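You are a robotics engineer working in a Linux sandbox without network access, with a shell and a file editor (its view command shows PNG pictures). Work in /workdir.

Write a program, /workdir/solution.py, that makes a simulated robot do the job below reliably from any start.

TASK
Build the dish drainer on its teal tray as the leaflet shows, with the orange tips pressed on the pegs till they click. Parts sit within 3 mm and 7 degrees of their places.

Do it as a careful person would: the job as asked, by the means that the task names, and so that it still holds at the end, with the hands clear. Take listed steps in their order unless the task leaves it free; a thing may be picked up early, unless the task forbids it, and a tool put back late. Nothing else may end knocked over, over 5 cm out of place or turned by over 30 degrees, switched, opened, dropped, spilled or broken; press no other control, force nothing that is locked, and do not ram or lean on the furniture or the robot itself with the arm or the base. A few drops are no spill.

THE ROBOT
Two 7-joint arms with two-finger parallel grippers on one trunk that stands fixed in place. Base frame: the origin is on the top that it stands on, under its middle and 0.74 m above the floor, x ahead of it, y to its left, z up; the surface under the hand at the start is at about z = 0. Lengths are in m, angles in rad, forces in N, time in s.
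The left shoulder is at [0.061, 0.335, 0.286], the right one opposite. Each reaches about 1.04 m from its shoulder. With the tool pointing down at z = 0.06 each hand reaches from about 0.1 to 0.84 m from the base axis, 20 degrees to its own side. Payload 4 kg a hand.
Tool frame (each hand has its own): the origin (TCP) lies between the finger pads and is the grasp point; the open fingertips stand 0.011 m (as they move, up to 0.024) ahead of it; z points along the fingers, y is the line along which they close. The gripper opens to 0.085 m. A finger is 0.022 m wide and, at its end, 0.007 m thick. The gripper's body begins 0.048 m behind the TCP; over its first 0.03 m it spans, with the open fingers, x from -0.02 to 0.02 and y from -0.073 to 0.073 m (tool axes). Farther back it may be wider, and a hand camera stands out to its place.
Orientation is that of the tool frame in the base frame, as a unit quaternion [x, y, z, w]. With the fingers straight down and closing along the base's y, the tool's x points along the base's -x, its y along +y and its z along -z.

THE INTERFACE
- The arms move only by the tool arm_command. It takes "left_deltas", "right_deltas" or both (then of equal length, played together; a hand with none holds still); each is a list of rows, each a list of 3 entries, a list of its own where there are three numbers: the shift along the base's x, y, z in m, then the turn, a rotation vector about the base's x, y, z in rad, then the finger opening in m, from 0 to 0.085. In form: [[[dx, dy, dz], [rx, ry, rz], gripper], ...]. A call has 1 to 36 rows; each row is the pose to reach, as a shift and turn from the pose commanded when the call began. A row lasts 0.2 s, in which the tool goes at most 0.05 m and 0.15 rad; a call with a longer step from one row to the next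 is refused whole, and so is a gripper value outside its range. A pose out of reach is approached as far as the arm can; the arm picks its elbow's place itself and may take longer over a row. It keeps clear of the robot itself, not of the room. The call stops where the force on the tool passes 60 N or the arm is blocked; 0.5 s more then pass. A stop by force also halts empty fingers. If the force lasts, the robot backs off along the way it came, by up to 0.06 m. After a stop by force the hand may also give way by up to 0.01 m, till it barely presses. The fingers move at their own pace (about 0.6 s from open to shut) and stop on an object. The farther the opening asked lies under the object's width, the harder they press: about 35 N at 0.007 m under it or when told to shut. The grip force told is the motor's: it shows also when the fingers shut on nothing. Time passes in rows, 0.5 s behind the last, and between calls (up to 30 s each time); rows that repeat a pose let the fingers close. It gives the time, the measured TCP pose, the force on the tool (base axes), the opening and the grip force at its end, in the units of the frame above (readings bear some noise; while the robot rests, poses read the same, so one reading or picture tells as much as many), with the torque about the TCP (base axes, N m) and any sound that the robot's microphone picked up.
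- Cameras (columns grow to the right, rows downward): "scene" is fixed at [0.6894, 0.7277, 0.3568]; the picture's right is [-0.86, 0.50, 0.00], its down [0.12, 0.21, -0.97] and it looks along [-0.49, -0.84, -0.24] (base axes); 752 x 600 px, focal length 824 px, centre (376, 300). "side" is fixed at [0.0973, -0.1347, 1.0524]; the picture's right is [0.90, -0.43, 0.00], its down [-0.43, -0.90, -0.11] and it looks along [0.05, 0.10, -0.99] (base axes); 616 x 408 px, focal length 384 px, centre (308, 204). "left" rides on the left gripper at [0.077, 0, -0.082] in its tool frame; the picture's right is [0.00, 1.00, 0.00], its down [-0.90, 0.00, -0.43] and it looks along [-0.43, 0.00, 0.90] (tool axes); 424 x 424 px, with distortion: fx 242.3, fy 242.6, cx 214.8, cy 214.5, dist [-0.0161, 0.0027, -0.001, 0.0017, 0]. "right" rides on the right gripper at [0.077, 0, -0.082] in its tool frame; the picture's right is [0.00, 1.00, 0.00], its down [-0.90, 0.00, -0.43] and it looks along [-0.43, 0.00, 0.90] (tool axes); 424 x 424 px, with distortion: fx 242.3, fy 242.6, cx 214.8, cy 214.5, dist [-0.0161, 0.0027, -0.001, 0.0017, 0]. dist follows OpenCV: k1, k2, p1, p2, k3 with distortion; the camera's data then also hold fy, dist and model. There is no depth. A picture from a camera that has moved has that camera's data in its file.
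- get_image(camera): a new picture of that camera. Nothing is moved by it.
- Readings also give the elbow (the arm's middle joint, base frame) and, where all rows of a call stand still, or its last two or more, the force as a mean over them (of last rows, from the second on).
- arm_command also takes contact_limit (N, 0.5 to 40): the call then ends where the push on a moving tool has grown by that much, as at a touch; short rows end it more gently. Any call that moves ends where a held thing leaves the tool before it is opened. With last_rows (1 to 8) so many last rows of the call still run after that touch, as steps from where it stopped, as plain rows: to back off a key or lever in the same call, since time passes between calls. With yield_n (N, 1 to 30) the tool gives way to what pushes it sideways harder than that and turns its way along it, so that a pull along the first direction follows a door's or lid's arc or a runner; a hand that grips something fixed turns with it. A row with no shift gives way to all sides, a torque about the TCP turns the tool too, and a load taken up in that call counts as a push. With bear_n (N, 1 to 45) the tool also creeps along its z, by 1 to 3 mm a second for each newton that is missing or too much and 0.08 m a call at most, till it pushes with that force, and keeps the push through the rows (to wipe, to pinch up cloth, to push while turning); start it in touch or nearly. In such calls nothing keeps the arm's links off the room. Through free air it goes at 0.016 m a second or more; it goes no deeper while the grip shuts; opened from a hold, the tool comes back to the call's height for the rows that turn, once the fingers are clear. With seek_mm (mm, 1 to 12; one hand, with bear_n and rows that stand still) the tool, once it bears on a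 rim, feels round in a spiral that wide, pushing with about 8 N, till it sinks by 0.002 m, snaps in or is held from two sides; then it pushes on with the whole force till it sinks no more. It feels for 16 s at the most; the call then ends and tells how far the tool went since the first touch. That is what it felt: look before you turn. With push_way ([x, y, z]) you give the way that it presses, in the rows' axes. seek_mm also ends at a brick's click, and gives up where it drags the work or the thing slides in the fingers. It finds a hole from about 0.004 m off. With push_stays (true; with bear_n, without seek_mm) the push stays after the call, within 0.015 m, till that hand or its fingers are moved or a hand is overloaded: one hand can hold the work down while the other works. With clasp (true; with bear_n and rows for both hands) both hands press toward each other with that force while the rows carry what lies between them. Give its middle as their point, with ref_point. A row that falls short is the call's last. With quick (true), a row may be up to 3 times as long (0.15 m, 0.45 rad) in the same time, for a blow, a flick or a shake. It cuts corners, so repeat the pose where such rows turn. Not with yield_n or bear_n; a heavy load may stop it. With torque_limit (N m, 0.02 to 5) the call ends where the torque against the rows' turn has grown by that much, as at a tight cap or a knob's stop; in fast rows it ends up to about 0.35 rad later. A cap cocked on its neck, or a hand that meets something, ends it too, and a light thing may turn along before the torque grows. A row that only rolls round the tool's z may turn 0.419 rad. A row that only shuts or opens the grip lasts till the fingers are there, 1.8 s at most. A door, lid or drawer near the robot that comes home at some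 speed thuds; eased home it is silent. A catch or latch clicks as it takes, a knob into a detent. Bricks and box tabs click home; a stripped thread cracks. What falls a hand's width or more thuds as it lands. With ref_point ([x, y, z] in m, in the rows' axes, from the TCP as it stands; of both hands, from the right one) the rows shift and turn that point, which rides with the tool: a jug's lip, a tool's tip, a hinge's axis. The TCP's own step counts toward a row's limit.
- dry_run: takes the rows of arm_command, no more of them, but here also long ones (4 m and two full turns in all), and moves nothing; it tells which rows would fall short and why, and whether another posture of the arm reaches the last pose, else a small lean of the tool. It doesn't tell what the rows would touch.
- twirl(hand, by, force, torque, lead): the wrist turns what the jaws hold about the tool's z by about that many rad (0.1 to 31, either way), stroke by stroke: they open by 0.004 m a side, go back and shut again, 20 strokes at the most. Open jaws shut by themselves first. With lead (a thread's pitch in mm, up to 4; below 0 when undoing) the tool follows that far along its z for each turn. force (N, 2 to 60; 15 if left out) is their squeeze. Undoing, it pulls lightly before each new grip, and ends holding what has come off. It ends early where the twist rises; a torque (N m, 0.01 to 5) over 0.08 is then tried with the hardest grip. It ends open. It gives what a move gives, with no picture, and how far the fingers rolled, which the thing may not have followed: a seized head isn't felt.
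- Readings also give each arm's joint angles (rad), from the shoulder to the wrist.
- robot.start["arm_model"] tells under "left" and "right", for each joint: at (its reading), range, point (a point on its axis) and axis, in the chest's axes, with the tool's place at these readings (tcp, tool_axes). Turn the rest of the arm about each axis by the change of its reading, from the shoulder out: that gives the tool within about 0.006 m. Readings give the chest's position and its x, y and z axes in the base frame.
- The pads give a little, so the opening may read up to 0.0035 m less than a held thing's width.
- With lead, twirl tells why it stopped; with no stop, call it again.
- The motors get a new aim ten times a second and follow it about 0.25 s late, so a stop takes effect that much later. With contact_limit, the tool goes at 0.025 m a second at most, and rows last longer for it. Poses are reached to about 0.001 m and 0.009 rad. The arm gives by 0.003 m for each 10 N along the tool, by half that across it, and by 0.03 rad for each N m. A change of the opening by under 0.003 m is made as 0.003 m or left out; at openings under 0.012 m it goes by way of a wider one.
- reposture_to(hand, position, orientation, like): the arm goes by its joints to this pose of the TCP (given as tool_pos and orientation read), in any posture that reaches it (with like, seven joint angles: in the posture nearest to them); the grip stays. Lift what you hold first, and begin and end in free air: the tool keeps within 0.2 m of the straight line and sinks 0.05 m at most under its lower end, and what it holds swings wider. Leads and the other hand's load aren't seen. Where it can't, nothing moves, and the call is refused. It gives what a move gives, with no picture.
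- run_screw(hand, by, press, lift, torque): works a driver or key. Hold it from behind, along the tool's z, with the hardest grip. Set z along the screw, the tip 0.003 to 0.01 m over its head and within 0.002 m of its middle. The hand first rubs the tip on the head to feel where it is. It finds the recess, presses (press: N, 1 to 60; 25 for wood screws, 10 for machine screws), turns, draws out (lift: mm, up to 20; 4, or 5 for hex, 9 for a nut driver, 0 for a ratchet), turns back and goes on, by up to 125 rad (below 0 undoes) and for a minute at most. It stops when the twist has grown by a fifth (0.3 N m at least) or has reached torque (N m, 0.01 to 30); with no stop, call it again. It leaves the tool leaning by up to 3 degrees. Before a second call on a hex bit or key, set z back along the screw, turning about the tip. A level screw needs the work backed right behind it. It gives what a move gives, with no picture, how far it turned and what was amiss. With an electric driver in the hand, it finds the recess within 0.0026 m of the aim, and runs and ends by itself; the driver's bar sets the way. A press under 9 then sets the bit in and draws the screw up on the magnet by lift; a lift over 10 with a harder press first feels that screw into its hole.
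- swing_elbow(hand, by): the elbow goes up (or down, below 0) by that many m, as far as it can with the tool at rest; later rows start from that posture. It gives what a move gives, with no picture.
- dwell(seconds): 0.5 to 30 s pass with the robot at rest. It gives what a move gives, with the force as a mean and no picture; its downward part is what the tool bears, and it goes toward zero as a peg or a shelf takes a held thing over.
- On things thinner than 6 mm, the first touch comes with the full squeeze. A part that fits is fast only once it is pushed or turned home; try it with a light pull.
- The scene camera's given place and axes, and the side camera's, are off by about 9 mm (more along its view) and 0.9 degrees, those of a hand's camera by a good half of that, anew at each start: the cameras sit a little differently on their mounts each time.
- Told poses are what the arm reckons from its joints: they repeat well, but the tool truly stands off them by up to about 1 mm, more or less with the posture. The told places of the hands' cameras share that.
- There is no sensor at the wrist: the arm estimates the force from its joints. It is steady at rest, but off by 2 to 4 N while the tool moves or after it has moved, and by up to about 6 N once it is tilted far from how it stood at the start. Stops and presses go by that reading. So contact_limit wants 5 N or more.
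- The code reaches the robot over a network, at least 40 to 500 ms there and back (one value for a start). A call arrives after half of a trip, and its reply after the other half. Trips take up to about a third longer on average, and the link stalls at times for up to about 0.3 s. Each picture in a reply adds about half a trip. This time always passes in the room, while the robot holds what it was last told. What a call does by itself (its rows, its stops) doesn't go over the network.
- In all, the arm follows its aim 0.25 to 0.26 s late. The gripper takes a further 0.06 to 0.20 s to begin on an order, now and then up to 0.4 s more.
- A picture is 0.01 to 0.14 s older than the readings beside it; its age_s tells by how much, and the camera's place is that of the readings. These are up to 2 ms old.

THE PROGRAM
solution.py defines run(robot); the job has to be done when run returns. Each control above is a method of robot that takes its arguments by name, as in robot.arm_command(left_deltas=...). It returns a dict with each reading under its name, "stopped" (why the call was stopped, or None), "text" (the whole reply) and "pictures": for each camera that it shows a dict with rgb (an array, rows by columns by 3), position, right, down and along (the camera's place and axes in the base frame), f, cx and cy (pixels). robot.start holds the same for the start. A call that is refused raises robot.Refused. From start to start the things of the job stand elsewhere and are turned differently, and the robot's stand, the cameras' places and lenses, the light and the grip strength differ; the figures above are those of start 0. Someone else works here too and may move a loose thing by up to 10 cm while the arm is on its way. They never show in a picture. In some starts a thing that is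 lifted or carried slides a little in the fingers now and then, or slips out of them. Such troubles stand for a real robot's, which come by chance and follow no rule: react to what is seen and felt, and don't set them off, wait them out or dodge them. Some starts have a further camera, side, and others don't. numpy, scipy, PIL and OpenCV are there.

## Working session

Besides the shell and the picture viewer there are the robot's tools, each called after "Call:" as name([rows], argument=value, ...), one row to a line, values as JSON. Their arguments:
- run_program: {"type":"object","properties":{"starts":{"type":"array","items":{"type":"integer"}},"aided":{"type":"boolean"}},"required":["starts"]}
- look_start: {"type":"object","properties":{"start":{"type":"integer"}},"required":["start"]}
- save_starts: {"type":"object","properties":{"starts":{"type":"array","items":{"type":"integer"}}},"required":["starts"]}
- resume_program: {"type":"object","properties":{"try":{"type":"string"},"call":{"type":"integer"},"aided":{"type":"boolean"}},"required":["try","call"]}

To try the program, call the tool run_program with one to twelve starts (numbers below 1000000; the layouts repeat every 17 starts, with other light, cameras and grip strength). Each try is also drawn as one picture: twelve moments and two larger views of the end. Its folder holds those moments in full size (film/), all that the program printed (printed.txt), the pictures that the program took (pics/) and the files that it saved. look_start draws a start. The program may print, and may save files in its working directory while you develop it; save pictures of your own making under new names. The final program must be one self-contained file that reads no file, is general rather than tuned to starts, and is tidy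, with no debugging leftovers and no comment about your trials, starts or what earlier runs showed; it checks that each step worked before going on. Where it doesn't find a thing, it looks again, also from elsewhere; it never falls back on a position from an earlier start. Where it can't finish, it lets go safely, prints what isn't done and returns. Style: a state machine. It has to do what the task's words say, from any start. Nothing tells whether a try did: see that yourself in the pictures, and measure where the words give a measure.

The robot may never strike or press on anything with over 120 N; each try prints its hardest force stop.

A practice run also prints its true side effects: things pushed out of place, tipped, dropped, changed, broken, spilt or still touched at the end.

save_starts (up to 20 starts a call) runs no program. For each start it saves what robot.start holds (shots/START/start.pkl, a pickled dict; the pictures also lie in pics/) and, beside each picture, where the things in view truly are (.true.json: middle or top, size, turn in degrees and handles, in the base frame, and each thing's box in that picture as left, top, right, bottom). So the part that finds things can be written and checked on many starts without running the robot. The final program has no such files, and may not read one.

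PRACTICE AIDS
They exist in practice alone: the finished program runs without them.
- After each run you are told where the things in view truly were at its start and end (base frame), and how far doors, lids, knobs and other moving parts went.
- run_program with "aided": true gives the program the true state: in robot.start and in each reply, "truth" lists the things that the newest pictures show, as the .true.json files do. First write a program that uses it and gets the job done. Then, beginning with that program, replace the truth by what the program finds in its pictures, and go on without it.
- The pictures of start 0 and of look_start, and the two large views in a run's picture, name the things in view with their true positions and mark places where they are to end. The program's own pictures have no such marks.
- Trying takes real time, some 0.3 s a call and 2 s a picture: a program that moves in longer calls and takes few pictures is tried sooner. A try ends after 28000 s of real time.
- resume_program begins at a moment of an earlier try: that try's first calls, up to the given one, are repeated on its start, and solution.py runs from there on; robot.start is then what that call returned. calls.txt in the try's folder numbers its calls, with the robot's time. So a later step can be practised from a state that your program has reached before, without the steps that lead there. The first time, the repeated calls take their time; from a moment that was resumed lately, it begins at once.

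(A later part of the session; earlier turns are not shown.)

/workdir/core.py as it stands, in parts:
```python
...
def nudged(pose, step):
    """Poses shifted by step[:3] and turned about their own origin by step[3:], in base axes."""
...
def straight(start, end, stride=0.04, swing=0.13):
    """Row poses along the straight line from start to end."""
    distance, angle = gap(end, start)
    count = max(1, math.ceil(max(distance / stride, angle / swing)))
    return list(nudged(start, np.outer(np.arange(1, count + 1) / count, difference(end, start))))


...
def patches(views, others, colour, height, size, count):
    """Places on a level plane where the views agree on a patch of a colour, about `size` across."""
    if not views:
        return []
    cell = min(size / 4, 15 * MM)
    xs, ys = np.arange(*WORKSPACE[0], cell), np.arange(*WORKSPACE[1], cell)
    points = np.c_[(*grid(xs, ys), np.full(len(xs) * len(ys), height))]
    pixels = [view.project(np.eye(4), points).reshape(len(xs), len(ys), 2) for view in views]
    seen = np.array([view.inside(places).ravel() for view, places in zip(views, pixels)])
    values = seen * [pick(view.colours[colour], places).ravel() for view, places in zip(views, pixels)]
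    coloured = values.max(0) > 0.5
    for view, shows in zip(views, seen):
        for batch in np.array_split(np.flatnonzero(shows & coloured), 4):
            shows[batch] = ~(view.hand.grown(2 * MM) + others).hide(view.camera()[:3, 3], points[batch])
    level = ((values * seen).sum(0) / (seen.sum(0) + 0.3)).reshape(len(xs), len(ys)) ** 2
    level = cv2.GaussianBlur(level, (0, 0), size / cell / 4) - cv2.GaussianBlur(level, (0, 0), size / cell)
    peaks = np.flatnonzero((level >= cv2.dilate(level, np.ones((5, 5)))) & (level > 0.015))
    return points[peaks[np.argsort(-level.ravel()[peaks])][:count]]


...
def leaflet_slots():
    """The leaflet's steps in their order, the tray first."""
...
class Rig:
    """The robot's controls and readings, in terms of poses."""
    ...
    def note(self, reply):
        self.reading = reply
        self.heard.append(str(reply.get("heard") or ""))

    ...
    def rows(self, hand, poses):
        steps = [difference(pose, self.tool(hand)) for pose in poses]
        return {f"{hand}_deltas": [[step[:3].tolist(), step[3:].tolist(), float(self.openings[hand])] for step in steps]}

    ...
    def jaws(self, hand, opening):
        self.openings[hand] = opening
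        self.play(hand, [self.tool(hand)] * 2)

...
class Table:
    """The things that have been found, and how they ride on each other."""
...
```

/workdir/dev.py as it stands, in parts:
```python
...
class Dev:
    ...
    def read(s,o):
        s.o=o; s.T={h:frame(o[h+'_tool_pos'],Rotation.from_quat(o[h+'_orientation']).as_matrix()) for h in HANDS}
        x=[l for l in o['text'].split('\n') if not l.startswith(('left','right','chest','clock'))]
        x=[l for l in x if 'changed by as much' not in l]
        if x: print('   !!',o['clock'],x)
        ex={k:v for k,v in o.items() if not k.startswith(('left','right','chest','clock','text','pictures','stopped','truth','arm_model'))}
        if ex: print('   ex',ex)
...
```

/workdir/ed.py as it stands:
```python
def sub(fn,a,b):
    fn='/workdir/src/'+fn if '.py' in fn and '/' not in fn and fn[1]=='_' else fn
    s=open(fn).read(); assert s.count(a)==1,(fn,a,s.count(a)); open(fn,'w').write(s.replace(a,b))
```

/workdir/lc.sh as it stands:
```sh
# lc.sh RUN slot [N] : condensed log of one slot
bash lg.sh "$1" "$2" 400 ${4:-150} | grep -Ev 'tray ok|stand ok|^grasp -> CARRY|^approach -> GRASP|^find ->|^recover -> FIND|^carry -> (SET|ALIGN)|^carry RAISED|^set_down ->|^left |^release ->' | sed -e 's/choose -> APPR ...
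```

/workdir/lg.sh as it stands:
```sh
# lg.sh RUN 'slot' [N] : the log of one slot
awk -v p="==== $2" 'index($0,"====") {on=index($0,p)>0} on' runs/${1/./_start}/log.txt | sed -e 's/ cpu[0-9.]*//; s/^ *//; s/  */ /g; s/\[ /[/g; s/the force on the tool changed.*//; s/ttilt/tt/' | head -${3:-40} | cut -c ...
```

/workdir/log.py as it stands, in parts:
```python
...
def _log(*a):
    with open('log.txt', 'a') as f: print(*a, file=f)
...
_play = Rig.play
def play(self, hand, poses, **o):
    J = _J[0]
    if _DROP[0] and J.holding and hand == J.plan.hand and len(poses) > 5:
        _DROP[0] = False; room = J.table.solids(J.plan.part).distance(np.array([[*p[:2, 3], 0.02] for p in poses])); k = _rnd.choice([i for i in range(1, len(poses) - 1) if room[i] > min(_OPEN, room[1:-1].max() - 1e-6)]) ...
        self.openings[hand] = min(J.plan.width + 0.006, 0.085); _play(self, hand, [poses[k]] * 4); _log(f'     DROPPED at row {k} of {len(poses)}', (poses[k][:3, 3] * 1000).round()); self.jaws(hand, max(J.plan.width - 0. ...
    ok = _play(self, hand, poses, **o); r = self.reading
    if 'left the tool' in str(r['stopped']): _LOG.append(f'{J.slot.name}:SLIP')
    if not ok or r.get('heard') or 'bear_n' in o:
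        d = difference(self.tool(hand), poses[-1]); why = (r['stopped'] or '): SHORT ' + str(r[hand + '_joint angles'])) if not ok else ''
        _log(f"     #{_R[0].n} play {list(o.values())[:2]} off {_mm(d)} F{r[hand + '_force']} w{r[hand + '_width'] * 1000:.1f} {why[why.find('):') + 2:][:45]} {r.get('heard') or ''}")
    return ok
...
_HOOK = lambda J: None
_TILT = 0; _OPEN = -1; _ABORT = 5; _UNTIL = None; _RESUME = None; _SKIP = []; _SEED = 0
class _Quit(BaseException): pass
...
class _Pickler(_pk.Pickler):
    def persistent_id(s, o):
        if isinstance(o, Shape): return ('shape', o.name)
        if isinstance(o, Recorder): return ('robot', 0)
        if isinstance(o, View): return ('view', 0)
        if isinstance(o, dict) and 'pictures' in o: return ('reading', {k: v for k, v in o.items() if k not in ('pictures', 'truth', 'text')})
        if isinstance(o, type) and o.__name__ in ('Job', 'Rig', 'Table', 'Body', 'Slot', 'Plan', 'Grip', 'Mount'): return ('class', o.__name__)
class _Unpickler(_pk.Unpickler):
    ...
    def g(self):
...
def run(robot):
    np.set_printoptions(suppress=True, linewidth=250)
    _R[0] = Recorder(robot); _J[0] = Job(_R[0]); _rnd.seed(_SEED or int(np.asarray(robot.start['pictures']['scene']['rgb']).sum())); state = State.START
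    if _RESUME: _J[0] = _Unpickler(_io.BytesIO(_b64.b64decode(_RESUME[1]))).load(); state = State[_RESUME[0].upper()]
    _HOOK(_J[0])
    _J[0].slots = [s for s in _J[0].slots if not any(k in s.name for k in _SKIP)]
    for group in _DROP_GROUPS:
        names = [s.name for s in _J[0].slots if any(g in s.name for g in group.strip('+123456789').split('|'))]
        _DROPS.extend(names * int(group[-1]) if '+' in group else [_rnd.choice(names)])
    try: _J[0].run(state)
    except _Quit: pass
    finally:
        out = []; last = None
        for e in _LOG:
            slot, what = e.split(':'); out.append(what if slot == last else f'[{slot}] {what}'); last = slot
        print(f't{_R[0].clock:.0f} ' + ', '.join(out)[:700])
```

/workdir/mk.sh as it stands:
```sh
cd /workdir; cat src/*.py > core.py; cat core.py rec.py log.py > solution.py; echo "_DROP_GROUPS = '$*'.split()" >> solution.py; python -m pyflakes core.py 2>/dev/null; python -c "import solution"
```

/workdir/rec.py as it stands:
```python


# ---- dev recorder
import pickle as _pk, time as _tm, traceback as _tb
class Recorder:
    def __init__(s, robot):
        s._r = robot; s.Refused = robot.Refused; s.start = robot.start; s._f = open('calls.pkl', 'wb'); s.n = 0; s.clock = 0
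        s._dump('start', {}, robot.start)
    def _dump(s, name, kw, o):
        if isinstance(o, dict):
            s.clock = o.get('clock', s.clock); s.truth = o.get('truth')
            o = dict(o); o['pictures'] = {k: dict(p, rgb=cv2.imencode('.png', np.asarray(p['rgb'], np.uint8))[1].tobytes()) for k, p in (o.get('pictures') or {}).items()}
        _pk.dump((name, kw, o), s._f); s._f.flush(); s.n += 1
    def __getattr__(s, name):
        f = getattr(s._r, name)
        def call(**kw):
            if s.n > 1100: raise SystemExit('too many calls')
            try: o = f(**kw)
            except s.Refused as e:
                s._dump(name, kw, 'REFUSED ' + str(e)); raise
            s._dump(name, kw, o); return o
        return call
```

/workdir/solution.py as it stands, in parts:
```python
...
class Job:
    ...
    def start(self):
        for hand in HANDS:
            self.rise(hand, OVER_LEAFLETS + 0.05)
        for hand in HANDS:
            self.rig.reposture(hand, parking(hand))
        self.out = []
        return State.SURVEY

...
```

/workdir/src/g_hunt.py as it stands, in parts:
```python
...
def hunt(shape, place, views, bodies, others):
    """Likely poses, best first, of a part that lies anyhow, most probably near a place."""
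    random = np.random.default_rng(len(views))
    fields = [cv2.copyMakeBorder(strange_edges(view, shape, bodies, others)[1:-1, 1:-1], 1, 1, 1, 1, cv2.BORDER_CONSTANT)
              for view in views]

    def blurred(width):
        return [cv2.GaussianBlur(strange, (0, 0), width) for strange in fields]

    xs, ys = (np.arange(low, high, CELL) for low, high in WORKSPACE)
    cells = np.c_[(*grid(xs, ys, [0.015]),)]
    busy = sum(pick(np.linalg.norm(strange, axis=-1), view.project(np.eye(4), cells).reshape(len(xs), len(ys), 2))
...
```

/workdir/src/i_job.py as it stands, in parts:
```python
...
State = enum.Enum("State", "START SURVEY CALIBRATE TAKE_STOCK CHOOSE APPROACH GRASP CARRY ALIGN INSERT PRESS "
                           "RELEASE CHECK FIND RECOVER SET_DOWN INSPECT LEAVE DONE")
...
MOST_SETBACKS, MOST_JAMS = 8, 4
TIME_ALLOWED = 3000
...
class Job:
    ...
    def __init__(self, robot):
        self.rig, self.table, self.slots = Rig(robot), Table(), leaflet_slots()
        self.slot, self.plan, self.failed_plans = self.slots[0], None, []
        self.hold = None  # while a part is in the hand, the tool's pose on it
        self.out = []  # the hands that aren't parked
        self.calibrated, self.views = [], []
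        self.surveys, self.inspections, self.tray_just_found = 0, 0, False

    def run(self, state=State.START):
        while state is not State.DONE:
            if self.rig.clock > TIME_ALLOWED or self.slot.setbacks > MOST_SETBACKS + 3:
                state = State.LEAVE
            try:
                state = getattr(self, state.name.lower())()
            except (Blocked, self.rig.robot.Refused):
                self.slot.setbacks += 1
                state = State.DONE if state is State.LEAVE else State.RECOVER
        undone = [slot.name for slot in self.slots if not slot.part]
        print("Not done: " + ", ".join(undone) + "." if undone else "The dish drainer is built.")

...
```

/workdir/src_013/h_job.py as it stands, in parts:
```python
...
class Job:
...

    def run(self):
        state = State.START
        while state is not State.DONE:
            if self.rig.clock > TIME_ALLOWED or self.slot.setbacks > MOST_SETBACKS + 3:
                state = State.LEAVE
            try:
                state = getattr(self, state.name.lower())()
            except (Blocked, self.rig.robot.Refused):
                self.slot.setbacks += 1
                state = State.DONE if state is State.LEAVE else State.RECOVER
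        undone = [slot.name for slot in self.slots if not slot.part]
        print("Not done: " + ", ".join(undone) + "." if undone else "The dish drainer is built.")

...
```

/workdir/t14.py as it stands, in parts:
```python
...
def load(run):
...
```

Call:
resume_program(try="017_start27", call=172, aided=true)

```text
start 27: the program ran to its end; ended at 878 s after 186 calls; force stops 0; side effects: none; picture: runs/021_start27/film.png
truly, at the start (base frame, m): drainer tray middle [0.217, 0.053, 0.017], turned -109.0 degrees; plate hoop middle [0.243, 0.374, 0.053], turned -86.0 degrees; plate hoop middle [0.246, 0.334, 0.053], turned -86.0 degrees; plate hoop middle [0.249, 0.294, 0.053], turned -86.0 degrees; plate hoop middle [0.252, 0.254, 0.053], turned -86.0 degrees; cup peg middle [0.18, -0.299, 0.061], turned -95.0 degrees; cup peg middle [0.224, -0.302, 0.061], turned -95.0 degrees; cup peg middle [0.268, -0.306, 0.061], turned -95.0 degrees; cutlery cup middle [0.208, -0.185, 0.039], turned 118.0 degrees; cup divider middle [0.314, -0.31, 0.055], turned -95.0 degrees; peg tip middle [0.44, 0.216, 0.009], turned 124.0 degrees; peg tip middle [0.349, 0.317, 0.009], turned 114.0 degrees; peg tip middle [0.375, -0.122, 0.009], turned -126.0 degrees; dish drainer leaflet middle [0.51, -0.029, 0.133], turned -88.0 degrees; tile shard middle [0.405, -0.424, 0.007], turned -38.0 degrees; tile shard middle [0.307, -0.423, 0.007], turned -120.0 degrees
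truly, at the end (base frame, m): drainer tray middle [0.217, 0.053, 0.017], turned -109.0 degrees; plate hoop middle [0.231, 0.095, 0.059], turned -109.0 degrees; plate hoop middle [0.22, 0.065, 0.059], turned -109.0 degrees; plate hoop middle [0.241, 0.125, 0.059], turned -109.0 degrees; plate hoop middle [0.251, 0.155, 0.059], turned -109.0 degrees; cup peg middle [-0.005, -0.246, 0.006], turned 26.0 degrees; cup peg middle [0.245, 0.005, 0.067], turned -34.0 degrees; cup peg middle [0.146, -0.024, 0.067], turned -13.0 degrees; cutlery cup middle [0.211, -0.046, 0.053], turned 71.0 degrees; cup divider middle [0.211, -0.046, 0.065], turned -109.0 degrees; peg tip middle [0.44, 0.216, 0.009], turned 124.0 degrees; peg tip middle [0.349, 0.317, 0.009], turned 114.0 degrees; peg tip middle [0.377, -0.122, 0.009], turned -127.0 degrees; tile shard middle [0.215, -0.519, 0.007], turned -37.0 degrees; tile shard middle [0.306, -0.519, 0.007], turned -94.0 degrees; trivet frame middle [0.28, -0.69, 0.01], turned -90.0 degrees
t878 [peg 1] DROP, [peg 2] DROP, grasp>lost peg, set down, watch, [peg 3] choose>lost peg, choose>lost peg, choose>lost peg, ABORT
```

```bash
cd /workdir; for p in 1 2 3; do bash lc.sh 021.27 "peg $p" 70 150 | grep -Ev "held peg v1.*tt [01]$"; echo; done
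```

```text
 #1 t377 peg 1 right lean 16 w12 cost 0.8 at [267. -307. 9.] tilt 0.2
#3 peg ok v1 q0.45 s77 d[-0.1 0.3 -0. ] r0.1 tilt 0.3 err [-0.2 0.1 0.6] tt 0
#6 peg ok v1 q0.48 s89 d[0.1 0.1 -0.1] r0.2 tilt 0.1 err [0. -0. 0.4] tt 0
DROPPED at row 10 of 11 [312. -165. 241.]
#24 rediscover peg False v4 q0.42 e57 [314. -102. 4.] t75 err [-11.3 -70.9 194. ] tt
#38 rediscover peg False v10 q0.42 e56 [315. -99. -2.] t75 err [-11.3 -70.9 194. ] tt
 #38 t461 peg 1 right lean 23 w12 cost 1.4 at [224. -303. 9.] tilt 0.4
#42 peg ok v1 q0.39 s83 d[0.3 1.8 0. ] r1.6 tilt 1.6 err [0.1 0.3 0.1] tt 0
#45 peg ok v1 q0.51 s89 d[-0.8 -3.4 -0.2] r2.6 tilt 1.0 err [0.1 -0.9 -0.1] tt 0
align -> INSERT #53 t516 misfit [-0.5 -0. 24.1] lean 0.3 w12.0
#54 play [7] off [0.2 0.2 6. ] F[0.1, 0.9, 0.6] w12.0 
insert -> PRESS #54 t520 left 1.0
#55 peg ok v1 q0.47 s91 d[0.1 0.5 -0.7] r1.3 tilt 1.0 err [-1.5 -1.3 0.4] tt 1
press -> RELEASE #55 t520 left 1.1
#58 peg ok v1 q0.77 s82 d[-0. -0.1 -0.6] r0.4 tilt 0.5 err [-1.1 0.3 -0.1] tt 0
check -> CHOOSE #58 t523 misfit [0.1 0. -0.2] lean 0.5 w20.8

 #58 t523 peg 2 right lean 30 w12 cost 1.4 at [180. -298. 9.] tilt 0.1
#60 peg ok v1 q0.61 s84 d[0.1 0.1 -0.1] r0.1 tilt 0.1 err [1.2 -0. 0.7] tt 0
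#63 peg ok v1 q0.63 s87 d[-0. 0.1 -0.5] r1.2 tilt 1.3 err [0.1 0. 0.2] tt 0
DROPPED at row 10 of 11 [228. -171. 240.]
#79 rediscover peg True v4 q0.49 e81 [316. -103. 10.] t91 err [2.7 -5.1 4. ] tt 90
 #79 t565 peg 2 right ASIDE 90.0 lean -75 w12 cost 9.1 at [280. -141. 11.] tilt 90.7
#82 peg ok v1 q0.38 s92 d[0.4 0.1 0. ] r0.2 tilt 90.7 err [3.3 -5.1 4. ] tt 90
#85 peg NO v1 q0.30 s107 d[0.1 2.8 -0.6] r1.5 tilt 90.4 err [2.4 -1.4 3.6] tt 90
grasp -> FIND #85 t598 
#96 rediscover peg True v4 q0.44 e59 [316. -103. 8.] t91 err [2.7 -4.7 0. ] tt 90
 #96 t622 peg 2 right ASIDE 90.0 lean -75 w12 cost 9.1 at [279. -140. 6.] tilt 90.0
#99 peg ok v1 q0.40 s91 d[0.3 -1.5 -0.1] r0.6 tilt 90.0 err [2.6 -5.8 -0. ] tt 90
#102 peg ok v1 q0.51 s107 d[-5. 5.2 0.8] r0.7 tilt 90.2 err [-2. -1.1 0.5] tt 90
#107 play [7] off [0.1 0.6 2.9] F[-0.5, 0.8, 1.4] w12.0 
 #109 t672 peg 2 right lean -40 w12 cost 6.3 at [253. -224. 6.] tilt 89.8
#111 peg ok v1 q0.46 s94 d[-0.9 2.8 0.5] r0.7 tilt 90.1 err [0.3 1.7 0. ] tt 90
#114 peg ok v1 q0.43 s69 d[1. 1.4 1.2] r0.8 tilt 90.8 err [0.9 3.3 0.7] tt 90
#119 held peg v1 q0.56 ev 38/38 d[-0.1 -0.8 -0.4] r1.6 tilt 1.6 err [1.3 -1.2 3.1] tt 2
watch True
#124 held peg v2 q0.54 ev 52/54 d[0.1 0.1 -1.4] r0.2 tilt 0.4 err [0.8 -1.3 1.3] tt 0
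#127 held peg v2 q0.62 ev 67/67 d[-0.3 0.2 -0.6] r0.4 tilt 0.3 err [0.9 -1.4 1. ] tt 1
align -> INSERT #127 t711 misfit [0.6 -0.2 23. ] lean 0.4 w12.0
#128 play [7] off [0.3 0.3 5.9] F[-2.4, 0.8, 0.1] w12.0 
insert -> PRESS #128 t716 left 0.9
#130 peg ok v2 q0.56 s100 d[-0.1 -0.6 -0.3] r0.6 tilt 0.6 err [1.2 -0.7 -0.6] tt 1
press -> RELEASE #130 t716 left 1.0
#134 peg ok v2 q0.51 s103 d[0.1 -0.1 -0. ] r0.6 tilt 0.3 err [1. -0.9 -0.6] tt 0
check -> CHOOSE #134 t720 misfit [-0.4 0.2 0.5] lean 0.3 w20.8
choose -> FIND #134 t720 
#146 rediscover peg False v4 q0.45 e16 [262. -304. 27.] t92 err [56.7 -173.9 133. ] t
#160 rediscover peg False v10 q0.36 e9 [200. -66. 29.] t130 err [56.7 -173.9 133. ] tt 0
choose -> FIND #160 t784 
#172 rediscover peg False v4 q0.34 e12 [259. -318. 29.] t95 err [56.7 -173.9 133. ]
#187 rediscover peg False v10 q0.34 e20 [7. -242. 20.] t72 err [56.7 -173.9 133. ] tt 0
choose -> FIND #187 t878 
```

```bash
cd /workdir; python - <<'E'
from ed import sub
sub('i_job.py', """        self.rig, self.table, self.slots = Rig(robot), Table(), leaflet_slots()
""", """        self.state = State.START
        self.rig, self.table, self.slots = Rig(robot), Table(), leaflet_slots()
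""")
sub('i_job.py', """    def run(self, state=State.START):
        while state is not State.DONE:
            if self.rig.clock > TIME_ALLOWED or self.slot.setbacks > MOST_SETBACKS + 3:
                state = State.LEAVE
            try:
                state = getattr(self, state.name.lower())()
            except (Blocked, self.rig.robot.Refused):
                self.slot.setbacks += 1
                state = State.DONE if state is State.LEAVE else State.RECOVER
""", """    def run(self):
        while self.state is not State.DONE:
            if self.rig.clock > TIME_ALLOWED or self.slot.setbacks > MOST_SETBACKS + 3:
                self.state = State.LEAVE
            try:
                self.state = getattr(self, self.state.name.lower())()
            except (Blocked, self.rig.robot.Refused):
                self.slot.setbacks += 1
                self.state = State.DONE if self.state is State.LEAVE else State.RECOVER
""")
sub('g_hunt.py', """    random = np.random.default_rng(len(views))
    fields""", """    if not views:
        return []
    random = np.random.default_rng(len(views))
    fields""")
s=open('log.py').read()
s=s.replace("    try: _J[0].run(state)","    _J[0].state = state\n    try: _J[0].run()")
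a=s.index("a = _rnd.uniform(0, 6.3);"); b=s.index("    ok = _play(self, hand, poses, **o)")
s=s[:a].rstrip('; ')+"""
        if _TILT is None:
            steps = poses[:k + 3][-20:]
            if k + 3 > 20: _play(self, hand, poses[:k + 3 - 20])
            kw = self.rows(hand, steps)
            for row in kw[hand + '_deltas'][-3:]: row[2] = min(J.plan.width + 0.006, 0.085)
            self.note(self.robot.arm_command(**kw))
        else:
            a = _rnd.uniform(0, 6.3); poses = poses[:k + 1] + straight(poses[k], nudged(poses[k], [0, 0, 0, _TILT * math.cos(a), _TILT * math.sin(a), 0])); k = len(poses) - 1; _play(self, hand, poses + [poses[k]] * 2)
            self.openings[hand] = min(J.plan.width + 0.006, 0.085); _play(self, hand, [poses[k]] * 4)
        _log(f'     DROPPED at row {k} of {len(poses)}', (poses[k][:3, 3] * 1000).round()); self.jaws(hand, max(J.plan.width - 0.01, 0)); return False
"""+s[b:]
s=s.replace("_TILT = 0;","_TILT = None;").replace("_ABORT = 5","_ABORT = 6")
open('log.py','w').write(s)
E
sh mk.sh cup; grep -n -A3 "_DROP\[0\] and" log.py | cut -c1-250
```

```text
59:    if _DROP[0] and J.holding and hand == J.plan.hand and len(poses) > 5:
60-        _DROP[0] = False; room = J.table.solids(J.plan.part).distance(np.array([[*p[:2, 3], 0.02] for p in poses])); k = _rnd.choice([i for i in range(1, len(poses) - 1) if room[i] > min(_OPEN, room[1:-1].max() - 1e-6)])
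61-        if _TILT is None:
62-            steps = poses[:k + 3][-20:]
```

Call:
run_program(starts=[31,32,33,34,35,36], aided=true)

```text
start 31: the program crashed; ended at 103 s after 43 calls; force stops 0; side effects: none; picture: runs/022_start31/film.png
truly, at the start (base frame, m): drainer tray middle [0.25, -0.024, 0.017], turned -3.0 degrees; plate hoop middle [0.277, 0.237, 0.053], turned -108.0 degrees; plate hoop middle [0.264, 0.199, 0.053], turned -108.0 degrees; plate hoop middle [0.252, 0.161, 0.053], turned -108.0 degrees; plate hoop middle [0.239, 0.124, 0.053], turned -108.0 degrees; cup peg middle [0.158, -0.348, 0.061], turned -90.0 degrees; cup peg middle [0.202, -0.348, 0.061], turned -90.0 degrees; cup peg middle [0.246, -0.348, 0.061], turned -90.0 degrees; cutlery cup middle [0.069, -0.449, 0.039], turned -89.0 degrees; cup divider middle [0.292, -0.348, 0.055], turned -90.0 degrees; peg tip middle [0.311, -0.193, 0.009], turned -159.0 degrees; peg tip middle [0.136, -0.228, 0.009], turned -141.0 degrees; peg tip middle [0.396, -0.374, 0.009], turned -92.0 degrees; dish drainer leaflet middle [0.526, -0.049, 0.133], turned -86.0 degrees; tile shard middle [0.405, -0.523, 0.007], turned -38.0 degrees; tile shard middle [0.307, -0.523, 0.007], turned -120.0 degrees
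truly, at the end (base frame, m): drainer tray middle [0.25, -0.024, 0.017], turned -3.0 degrees; plate hoop middle [0.277, 0.237, 0.053], turned -108.0 degrees; plate hoop middle [0.264, 0.199, 0.053], turned -108.0 degrees; plate hoop middle [0.252, 0.161, 0.053], turned -108.0 degrees; plate hoop middle [0.239, 0.124, 0.053], turned -108.0 degrees; cup peg middle [0.158, -0.348, 0.061], turned -90.0 degrees; cup peg middle [0.202, -0.348, 0.061], turned -90.0 degrees; cup peg middle [0.246, -0.348, 0.061], turned -90.0 degrees; cutlery cup middle [0.069, -0.449, 0.039], turned -89.0 degrees; cup divider middle [0.292, -0.348, 0.055], turned -90.0 degrees; peg tip middle [0.311, -0.193, 0.009], turned -159.0 degrees; peg tip middle [0.136, -0.228, 0.009], turned -141.0 degrees; peg tip middle [0.396, -0.374, 0.009], turned -92.0 degrees; dish drainer leaflet middle [0.526, -0.049, 0.133], turned -86.0 degrees; hoop block middle [0.258, 0.18, 0.013], turned -108.0 degrees; tile shard middle [0.22, -0.521, 0.007], turned -94.0 degrees
t103 
Traceback (most recent call last):
  File "solution.py", line 2089, in run
    try: _J[0].run()
         ~~~~~~~~~^^
  File "solution.py", line 1470, in run
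    self.state = getattr(self, self.state.name.lower())()
                 ~~~~~~~~~~~~~~~~~~~~~~~~~~~~~~~~~~~~~~^^
  File "solution.py", line 2057, in g
    if name in ('choose', 'carry', 'find', 'approach', 'align', 'inspect'): _snapshot(self, name)
                                                                            ~~~~~~~~~^^^^^^^^^^^^
  File "solution.py", line 2051, in _snapshot
    b = _io.BytesIO(); _Pickler(b).dump(job)
                       ~~~~~~~~~~~~~~~~^^^^^
_pickle.PicklingError: Can't pickle <enum 'State'>: import of module '<run_path>' failed

start 32: the program crashed; ended at 113 s after 43 calls; force stops 0; side effects: none; picture: runs/022_start32/film.png
truly, at the start (base frame, m): drainer tray middle [0.16, 0.026, 0.017], turned 96.0 degrees; plate hoop middle [0.424, 0.309, 0.053], turned -79.0 degrees; plate hoop middle [0.432, 0.269, 0.053], turned -79.0 degrees; plate hoop middle [0.44, 0.23, 0.053], turned -79.0 degrees; plate hoop middle [0.447, 0.191, 0.053], turned -79.0 degrees; cup peg middle [0.297, -0.187, 0.061], turned -69.0 degrees; cup peg middle [0.338, -0.171, 0.061], turned -69.0 degrees; cup peg middle [0.379, -0.155, 0.061], turned -69.0 degrees; cutlery cup middle [0.419, 0.091, 0.039], turned 84.0 degrees; cup divider middle [0.422, -0.139, 0.055], turned -69.0 degrees; peg tip middle [0.283, 0.146, 0.009], turned 154.0 degrees; peg tip middle [0.588, -0.208, 0.009], turned -139.0 degrees; peg tip middle [0.486, -0.224, 0.009], turned 102.0 degrees; tile shard middle [0.455, -0.423, 0.007], turned -38.0 degrees; tile shard middle [0.357, -0.423, 0.007], turned -120.0 degrees; peg block middle [0.36, -0.162, 0.014], turned -69.0 degrees
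truly, at the end (base frame, m): drainer tray middle [0.16, 0.026, 0.017], turned 96.0 degrees; plate hoop middle [0.424, 0.309, 0.053], turned -79.0 degrees; plate hoop middle [0.432, 0.269, 0.053], turned -79.0 degrees; plate hoop middle [0.44, 0.23, 0.053], turned -79.0 degrees; plate hoop middle [0.447, 0.191, 0.053], turned -79.0 degrees; cup peg middle [0.297, -0.187, 0.061], turned -69.0 degrees; cup peg middle [0.338, -0.171, 0.061], turned -69.0 degrees; cup peg middle [0.379, -0.155, 0.061], turned -69.0 degrees; cutlery cup middle [0.419, 0.091, 0.039], turned 84.0 degrees; cup divider middle [0.422, -0.139, 0.055], turned -69.0 degrees; peg tip middle [0.283, 0.146, 0.009], turned 154.0 degrees; peg tip middle [0.588, -0.208, 0.009], turned -139.0 degrees; peg tip middle [0.486, -0.224, 0.009], turned 102.0 degrees; peg block middle [0.36, -0.162, 0.014], turned -69.0 degrees; tile shard middle [0.265, -0.519, 0.007], turned -37.0 degrees; tile shard middle [0.357, -0.519, 0.007], turned -94.0 degrees
t113 
Traceback (most recent call last):
  File "solution.py", line 2089, in run
    try: _J[0].run()
         ~~~~~~~~~^^
  File "solution.py", line 1470, in run
    self.state = getattr(self, self.state.name.lower())()
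                 ~~~~~~~~~~~~~~~~~~~~~~~~~~~~~~~~~~~~~~^^
  File "solution.py", line 2057, in g
    if name in ('choose', 'carry', 'find', 'approach', 'align', 'inspect'): _snapshot(self, name)
                                                                            ~~~~~~~~~^^^^^^^^^^^^
  File "solution.py", line 2051, in _snapshot
    b = _io.BytesIO(); _Pickler(b).dump(job)
                       ~~~~~~~~~~~~~~~~^^^^^
_pickle.PicklingError: Can't pickle <enum 'State'>: import of module '<run_path>' failed

start 33: the program crashed; ended at 120 s after 42 calls; force stops 0; side effects: none; picture: runs/022_start33/film.png
truly, at the start (base frame, m): drainer tray middle [0.221, 0.1, 0.017], turned 55.0 degrees; plate hoop middle [0.301, 0.439, 0.053], turned -91.0 degrees; plate hoop middle [0.3, 0.399, 0.053], turned -91.0 degrees; plate hoop middle [0.299, 0.359, 0.053], turned -91.0 degrees; plate hoop middle [0.298, 0.319, 0.053], turned -91.0 degrees; cup peg middle [0.277, -0.258, 0.061], turned -77.0 degrees; cup peg middle [0.32, -0.248, 0.061], turned -77.0 degrees; cup peg middle [0.363, -0.238, 0.061], turned -77.0 degrees; cutlery cup middle [0.424, -0.044, 0.039], turned 78.0 degrees; cup divider middle [0.408, -0.227, 0.055], turned -77.0 degrees; peg tip middle [0.442, 0.261, 0.009], turned 92.0 degrees; peg tip middle [0.479, 0.308, 0.009], turned -102.0 degrees; peg tip middle [0.372, -0.147, 0.009], turned 80.0 degrees; peg block middle [0.343, -0.242, 0.014], turned -77.0 degrees; tile shard middle [0.455, -0.373, 0.007], turned -38.0 degrees; dish drainer leaflet middle [0.624, 0.103, 0.133], turned -87.0 degrees
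truly, at the end (base frame, m): drainer tray middle [0.221, 0.1, 0.017], turned 55.0 degrees; plate hoop middle [0.301, 0.439, 0.053], turned -91.0 degrees; plate hoop middle [0.3, 0.399, 0.053], turned -91.0 degrees; plate hoop middle [0.299, 0.359, 0.053], turned -91.0 degrees; plate hoop middle [0.298, 0.319, 0.053], turned -91.0 degrees; cup peg middle [0.277, -0.258, 0.061], turned -77.0 degrees; cup peg middle [0.32, -0.248, 0.061], turned -77.0 degrees; cup peg middle [0.363, -0.238, 0.061], turned -77.0 degrees; cutlery cup middle [0.424, -0.044, 0.039], turned 78.0 degrees; cup divider middle [0.408, -0.227, 0.055], turned -77.0 degrees; peg tip middle [0.442, 0.261, 0.009], turned 92.0 degrees; peg tip middle [0.479, 0.308, 0.009], turned -102.0 degrees; peg tip middle [0.372, -0.147, 0.009], turned 80.0 degrees; hoop block middle [0.299, 0.379, 0.013], turned -91.0 degrees; tile shard middle [0.265, -0.469, 0.007], turned -37.0 degrees; trivet frame middle [0.33, -0.64, 0.01], turned -90.0 degrees
t119 
Traceback (most recent call last):
  File "solution.py", line 2089, in run
    try: _J[0].run()
         ~~~~~~~~~^^
  File "solution.py", line 1470, in run
    self.state = getattr(self, self.state.name.lower())()
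                 ~~~~~~~~~~~~~~~~~~~~~~~~~~~~~~~~~~~~~~^^
  File "solution.py", line 2057, in g
    if name in ('choose', 'carry', 'find', 'approach', 'align', 'inspect'): _snapshot(self, name)
                                                                            ~~~~~~~~~^^^^^^^^^^^^
  File "solution.py", line 2051, in _snapshot
    b = _io.BytesIO(); _Pickler(b).dump(job)
                       ~~~~~~~~~~~~~~~~^^^^^
_pickle.PicklingError: Can't pickle <enum 'State'>: import of module '<run_path>' failed

start 34: the program crashed; ended at 109 s after 43 calls; force stops 0; side effects: none; picture: runs/022_start34/film.png
truly, at the start (base frame, m): drainer tray middle [0.325, 0.011, 0.017], turned -82.0 degrees; plate hoop middle [0.233, 0.318, 0.053], turned -78.0 degrees; plate hoop middle [0.241, 0.279, 0.053], turned -78.0 degrees; plate hoop middle [0.249, 0.24, 0.053], turned -78.0 degrees; plate hoop middle [0.258, 0.201, 0.053], turned -78.0 degrees; cup peg middle [0.205, -0.311, 0.061], turned -100.0 degrees; cup peg middle [0.248, -0.319, 0.061], turned -100.0 degrees; cup peg middle [0.291, -0.327, 0.061], turned -100.0 degrees; cutlery cup middle [0.463, -0.346, 0.039], turned -152.0 degrees; cup divider middle [0.337, -0.335, 0.055], turned -100.0 degrees; peg tip middle [0.417, -0.219, 0.009], turned -153.0 degrees; peg tip middle [0.264, -0.169, 0.009], turned 68.0 degrees; peg tip middle [0.132, -0.019, 0.009], turned -49.0 degrees; dish drainer leaflet middle [0.606, 0.016, 0.133], turned -89.0 degrees; peg block middle [0.272, -0.323, 0.014], turned -100.0 degrees; tile shard middle [0.455, -0.473, 0.007], turned -38.0 degrees
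truly, at the end (base frame, m): drainer tray middle [0.325, 0.011, 0.017], turned -82.0 degrees; plate hoop middle [0.233, 0.318, 0.053], turned -78.0 degrees; plate hoop middle [0.241, 0.279, 0.053], turned -78.0 degrees; plate hoop middle [0.249, 0.24, 0.053], turned -78.0 degrees; plate hoop middle [0.258, 0.201, 0.053], turned -78.0 degrees; cup peg middle [0.205, -0.311, 0.061], turned -100.0 degrees; cup peg middle [0.248, -0.319, 0.061], turned -100.0 degrees; cup peg middle [0.291, -0.327, 0.061], turned -100.0 degrees; cutlery cup middle [0.463, -0.346, 0.039], turned -152.0 degrees; cup divider middle [0.337, -0.335, 0.055], turned -100.0 degrees; peg tip middle [0.417, -0.219, 0.009], turned -153.0 degrees; peg tip middle [0.264, -0.169, 0.009], turned 68.0 degrees; peg tip middle [0.132, -0.019, 0.009], turned -49.0 degrees; dish drainer leaflet middle [0.606, 0.016, 0.133], turned -89.0 degrees; hoop block middle [0.245, 0.26, 0.013], turned -78.0 degrees; tile shard middle [0.265, -0.569, 0.007], turned -37.0 degrees
t109 
Traceback (most recent call last):
  File "solution.py", line 2089, in run
    try: _J[0].run()
         ~~~~~~~~~^^
  File "solution.py", line 1470, in run
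    self.state = getattr(self, self.state.name.lower())()
                 ~~~~~~~~~~~~~~~~~~~~~~~~~~~~~~~~~~~~~~^^
  File "solution.py", line 2057, in g
    if name in ('choose', 'carry', 'find', 'approach', 'align', 'inspect'): _snapshot(self, name)
                                                                            ~~~~~~~~~^^^^^^^^^^^^
  File "solution.py", line 2051, in _snapshot
    b = _io.BytesIO(); _Pickler(b).dump(job)
                       ~~~~~~~~~~~~~~~~^^^^^
_pickle.PicklingError: Can't pickle <enum 'State'>: import of module '<run_path>' failed

start 35: the program crashed; ended at 126 s after 43 calls; force stops 0; side effects: none; picture: runs/022_start35/film.png
truly, at the start (base frame, m): drainer tray middle [0.286, 0.007, 0.017], turned -88.0 degrees; plate hoop middle [0.23, 0.351, 0.053], turned -75.0 degrees; plate hoop middle [0.24, 0.312, 0.053], turned -75.0 degrees; plate hoop middle [0.25, 0.274, 0.053], turned -75.0 degrees; plate hoop middle [0.261, 0.235, 0.053], turned -75.0 degrees; cup peg middle [0.196, -0.379, 0.061], turned -58.0 degrees; cup peg middle [0.234, -0.356, 0.061], turned -58.0 degrees; cup peg middle [0.271, -0.332, 0.061], turned -58.0 degrees; cutlery cup middle [0.129, -0.196, 0.039], turned -94.0 degrees; cup divider middle [0.31, -0.308, 0.055], turned -58.0 degrees; peg tip middle [0.159, 0.047, 0.009], turned 168.0 degrees; peg tip middle [0.499, 0.188, 0.009], turned -25.0 degrees; peg tip middle [0.122, 0.167, 0.009], turned 98.0 degrees; dish drainer leaflet middle [0.554, -0.062, 0.133], turned -88.0 degrees; tile shard middle [0.405, -0.473, 0.007], turned -38.0 degrees; peg block middle [0.254, -0.343, 0.014], turned -58.0 degrees
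truly, at the end (base frame, m): drainer tray middle [0.286, 0.007, 0.017], turned -88.0 degrees; plate hoop middle [0.23, 0.351, 0.053], turned -75.0 degrees; plate hoop middle [0.24, 0.312, 0.053], turned -75.0 degrees; plate hoop middle [0.25, 0.274, 0.053], turned -75.0 degrees; plate hoop middle [0.261, 0.235, 0.053], turned -75.0 degrees; cup peg middle [0.196, -0.379, 0.061], turned -58.0 degrees; cup peg middle [0.234, -0.356, 0.061], turned -58.0 degrees; cup peg middle [0.271, -0.332, 0.061], turned -58.0 degrees; cutlery cup middle [0.129, -0.196, 0.039], turned -94.0 degrees; cup divider middle [0.31, -0.308, 0.055], turned -58.0 degrees; peg tip middle [0.159, 0.047, 0.009], turned 168.0 degrees; peg tip middle [0.499, 0.188, 0.009], turned -25.0 degrees; peg tip middle [0.122, 0.167, 0.009], turned 98.0 degrees; dish drainer leaflet middle [0.554, -0.062, 0.133], turned -88.0 degrees; tile shard middle [0.215, -0.569, 0.007], turned -37.0 degrees; tile shard middle [0.307, -0.569, 0.007], turned -94.0 degrees
t125 
Traceback (most recent call last):
  File "solution.py", line 2089, in run
    try: _J[0].run()
         ~~~~~~~~~^^
  File "solution.py", line 1470, in run
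    self.state = getattr(self, self.state.name.lower())()
                 ~~~~~~~~~~~~~~~~~~~~~~~~~~~~~~~~~~~~~~^^
  File "solution.py", line 2057, in g
    if name in ('choose', 'carry', 'find', 'approach', 'align', 'inspect'): _snapshot(self, name)
                                                                            ~~~~~~~~~^^^^^^^^^^^^
  File "solution.py", line 2051, in _snapshot
    b = _io.BytesIO(); _Pickler(b).dump(job)
                       ~~~~~~~~~~~~~~~~^^^^^
_pickle.PicklingError: Can't pickle <enum 'State'>: import of module '<run_path>' failed

start 36: the program crashed; ended at 108 s after 42 calls; force stops 0; side effects: none; picture: runs/022_start36/film.png
truly, at the start (base frame, m): drainer tray middle [0.234, 0.091, 0.017], turned -111.0 degrees; plate hoop middle [0.28, 0.423, 0.053], turned -61.0 degrees; plate hoop middle [0.299, 0.388, 0.053], turned -61.0 degrees; plate hoop middle [0.318, 0.353, 0.053], turned -61.0 degrees; plate hoop middle [0.338, 0.318, 0.053], turned -61.0 degrees; cup peg middle [0.167, -0.215, 0.061], turned -95.0 degrees; cup peg middle [0.211, -0.218, 0.061], turned -95.0 degrees; cup peg middle [0.255, -0.222, 0.061], turned -95.0 degrees; cutlery cup middle [0.243, -0.116, 0.039], turned -92.0 degrees; cup divider middle [0.301, -0.226, 0.055], turned -95.0 degrees; peg tip middle [0.197, 0.3, 0.009], turned 83.0 degrees; peg tip middle [0.376, -0.161, 0.009], turned -100.0 degrees; peg tip middle [0.435, 0.217, 0.009], turned 28.0 degrees; dish drainer leaflet middle [0.569, 0.117, 0.133], turned -88.0 degrees; hoop block middle [0.309, 0.371, 0.013], turned -61.0 degrees; peg block middle [0.235, -0.22, 0.014], turned -95.0 degrees
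truly, at the end (base frame, m): drainer tray middle [0.234, 0.091, 0.017], turned -111.0 degrees; plate hoop middle [0.28, 0.423, 0.053], turned -61.0 degrees; plate hoop middle [0.299, 0.388, 0.053], turned -61.0 degrees; plate hoop middle [0.318, 0.353, 0.053], turned -61.0 degrees; plate hoop middle [0.338, 0.318, 0.053], turned -61.0 degrees; cup peg middle [0.167, -0.215, 0.061], turned -95.0 degrees; cup peg middle [0.211, -0.218, 0.061], turned -95.0 degrees; cup peg middle [0.255, -0.222, 0.061], turned -95.0 degrees; cutlery cup middle [0.243, -0.116, 0.039], turned -92.0 degrees; cup divider middle [0.301, -0.226, 0.055], turned -95.0 degrees; peg tip middle [0.197, 0.3, 0.009], turned 83.0 degrees; peg tip middle [0.376, -0.161, 0.009], turned -100.0 degrees; peg tip middle [0.435, 0.217, 0.009], turned 28.0 degrees; dish drainer leaflet middle [0.569, 0.117, 0.133], turned -88.0 degrees; hoop block middle [0.309, 0.371, 0.013], turned -61.0 degrees; trivet frame middle [0.28, -0.64, 0.01], turned -90.0 degrees
t108 
Traceback (most recent call last):
  File "solution.py", line 2089, in run
    try: _J[0].run()
         ~~~~~~~~~^^
  File "solution.py", line 1470, in run
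    self.state = getattr(self, self.state.name.lower())()
                 ~~~~~~~~~~~~~~~~~~~~~~~~~~~~~~~~~~~~~~^^
  File "solution.py", line 2057, in g
    if name in ('choose', 'carry', 'find', 'approach', 'align', 'inspect'): _snapshot(self, name)
                                                                            ~~~~~~~~~^^^^^^^^^^^^
  File "solution.py", line 2051, in _snapshot
    b = _io.BytesIO(); _Pickler(b).dump(job)
                       ~~~~~~~~~~~~~~~~^^^^^
_pickle.PicklingError: Can't pickle <enum 'State'>: import of module '<run_path>' failed
```

```bash
cd /workdir; python - <<'E'
s=open('log.py').read()
s=s.replace("        if isinstance(o, Recorder): return","        if isinstance(o, State): return ('view', 0)\n        if isinstance(o, Recorder): return")
open('log.py','w').write(s)
E
sh mk.sh cup; cat > t23.py <<'E'
# smoke test of the dev build under runpy: snapshot of a fresh job
import runpy,pickle,os
os.chdir('/tmp'); g=runpy.run_path('/workdir/solution.py')
class R: start=pickle.load(open('/workdir/shots/0/start.pkl','rb')); Refused=Exception
G=g['run'].__globals__; r=G['Recorder'](R); G['_R'][0]=r; G['_snapshot'](G['Job'](r),'x'); print('ok')
E
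python t23.py
```

```text
ok
```

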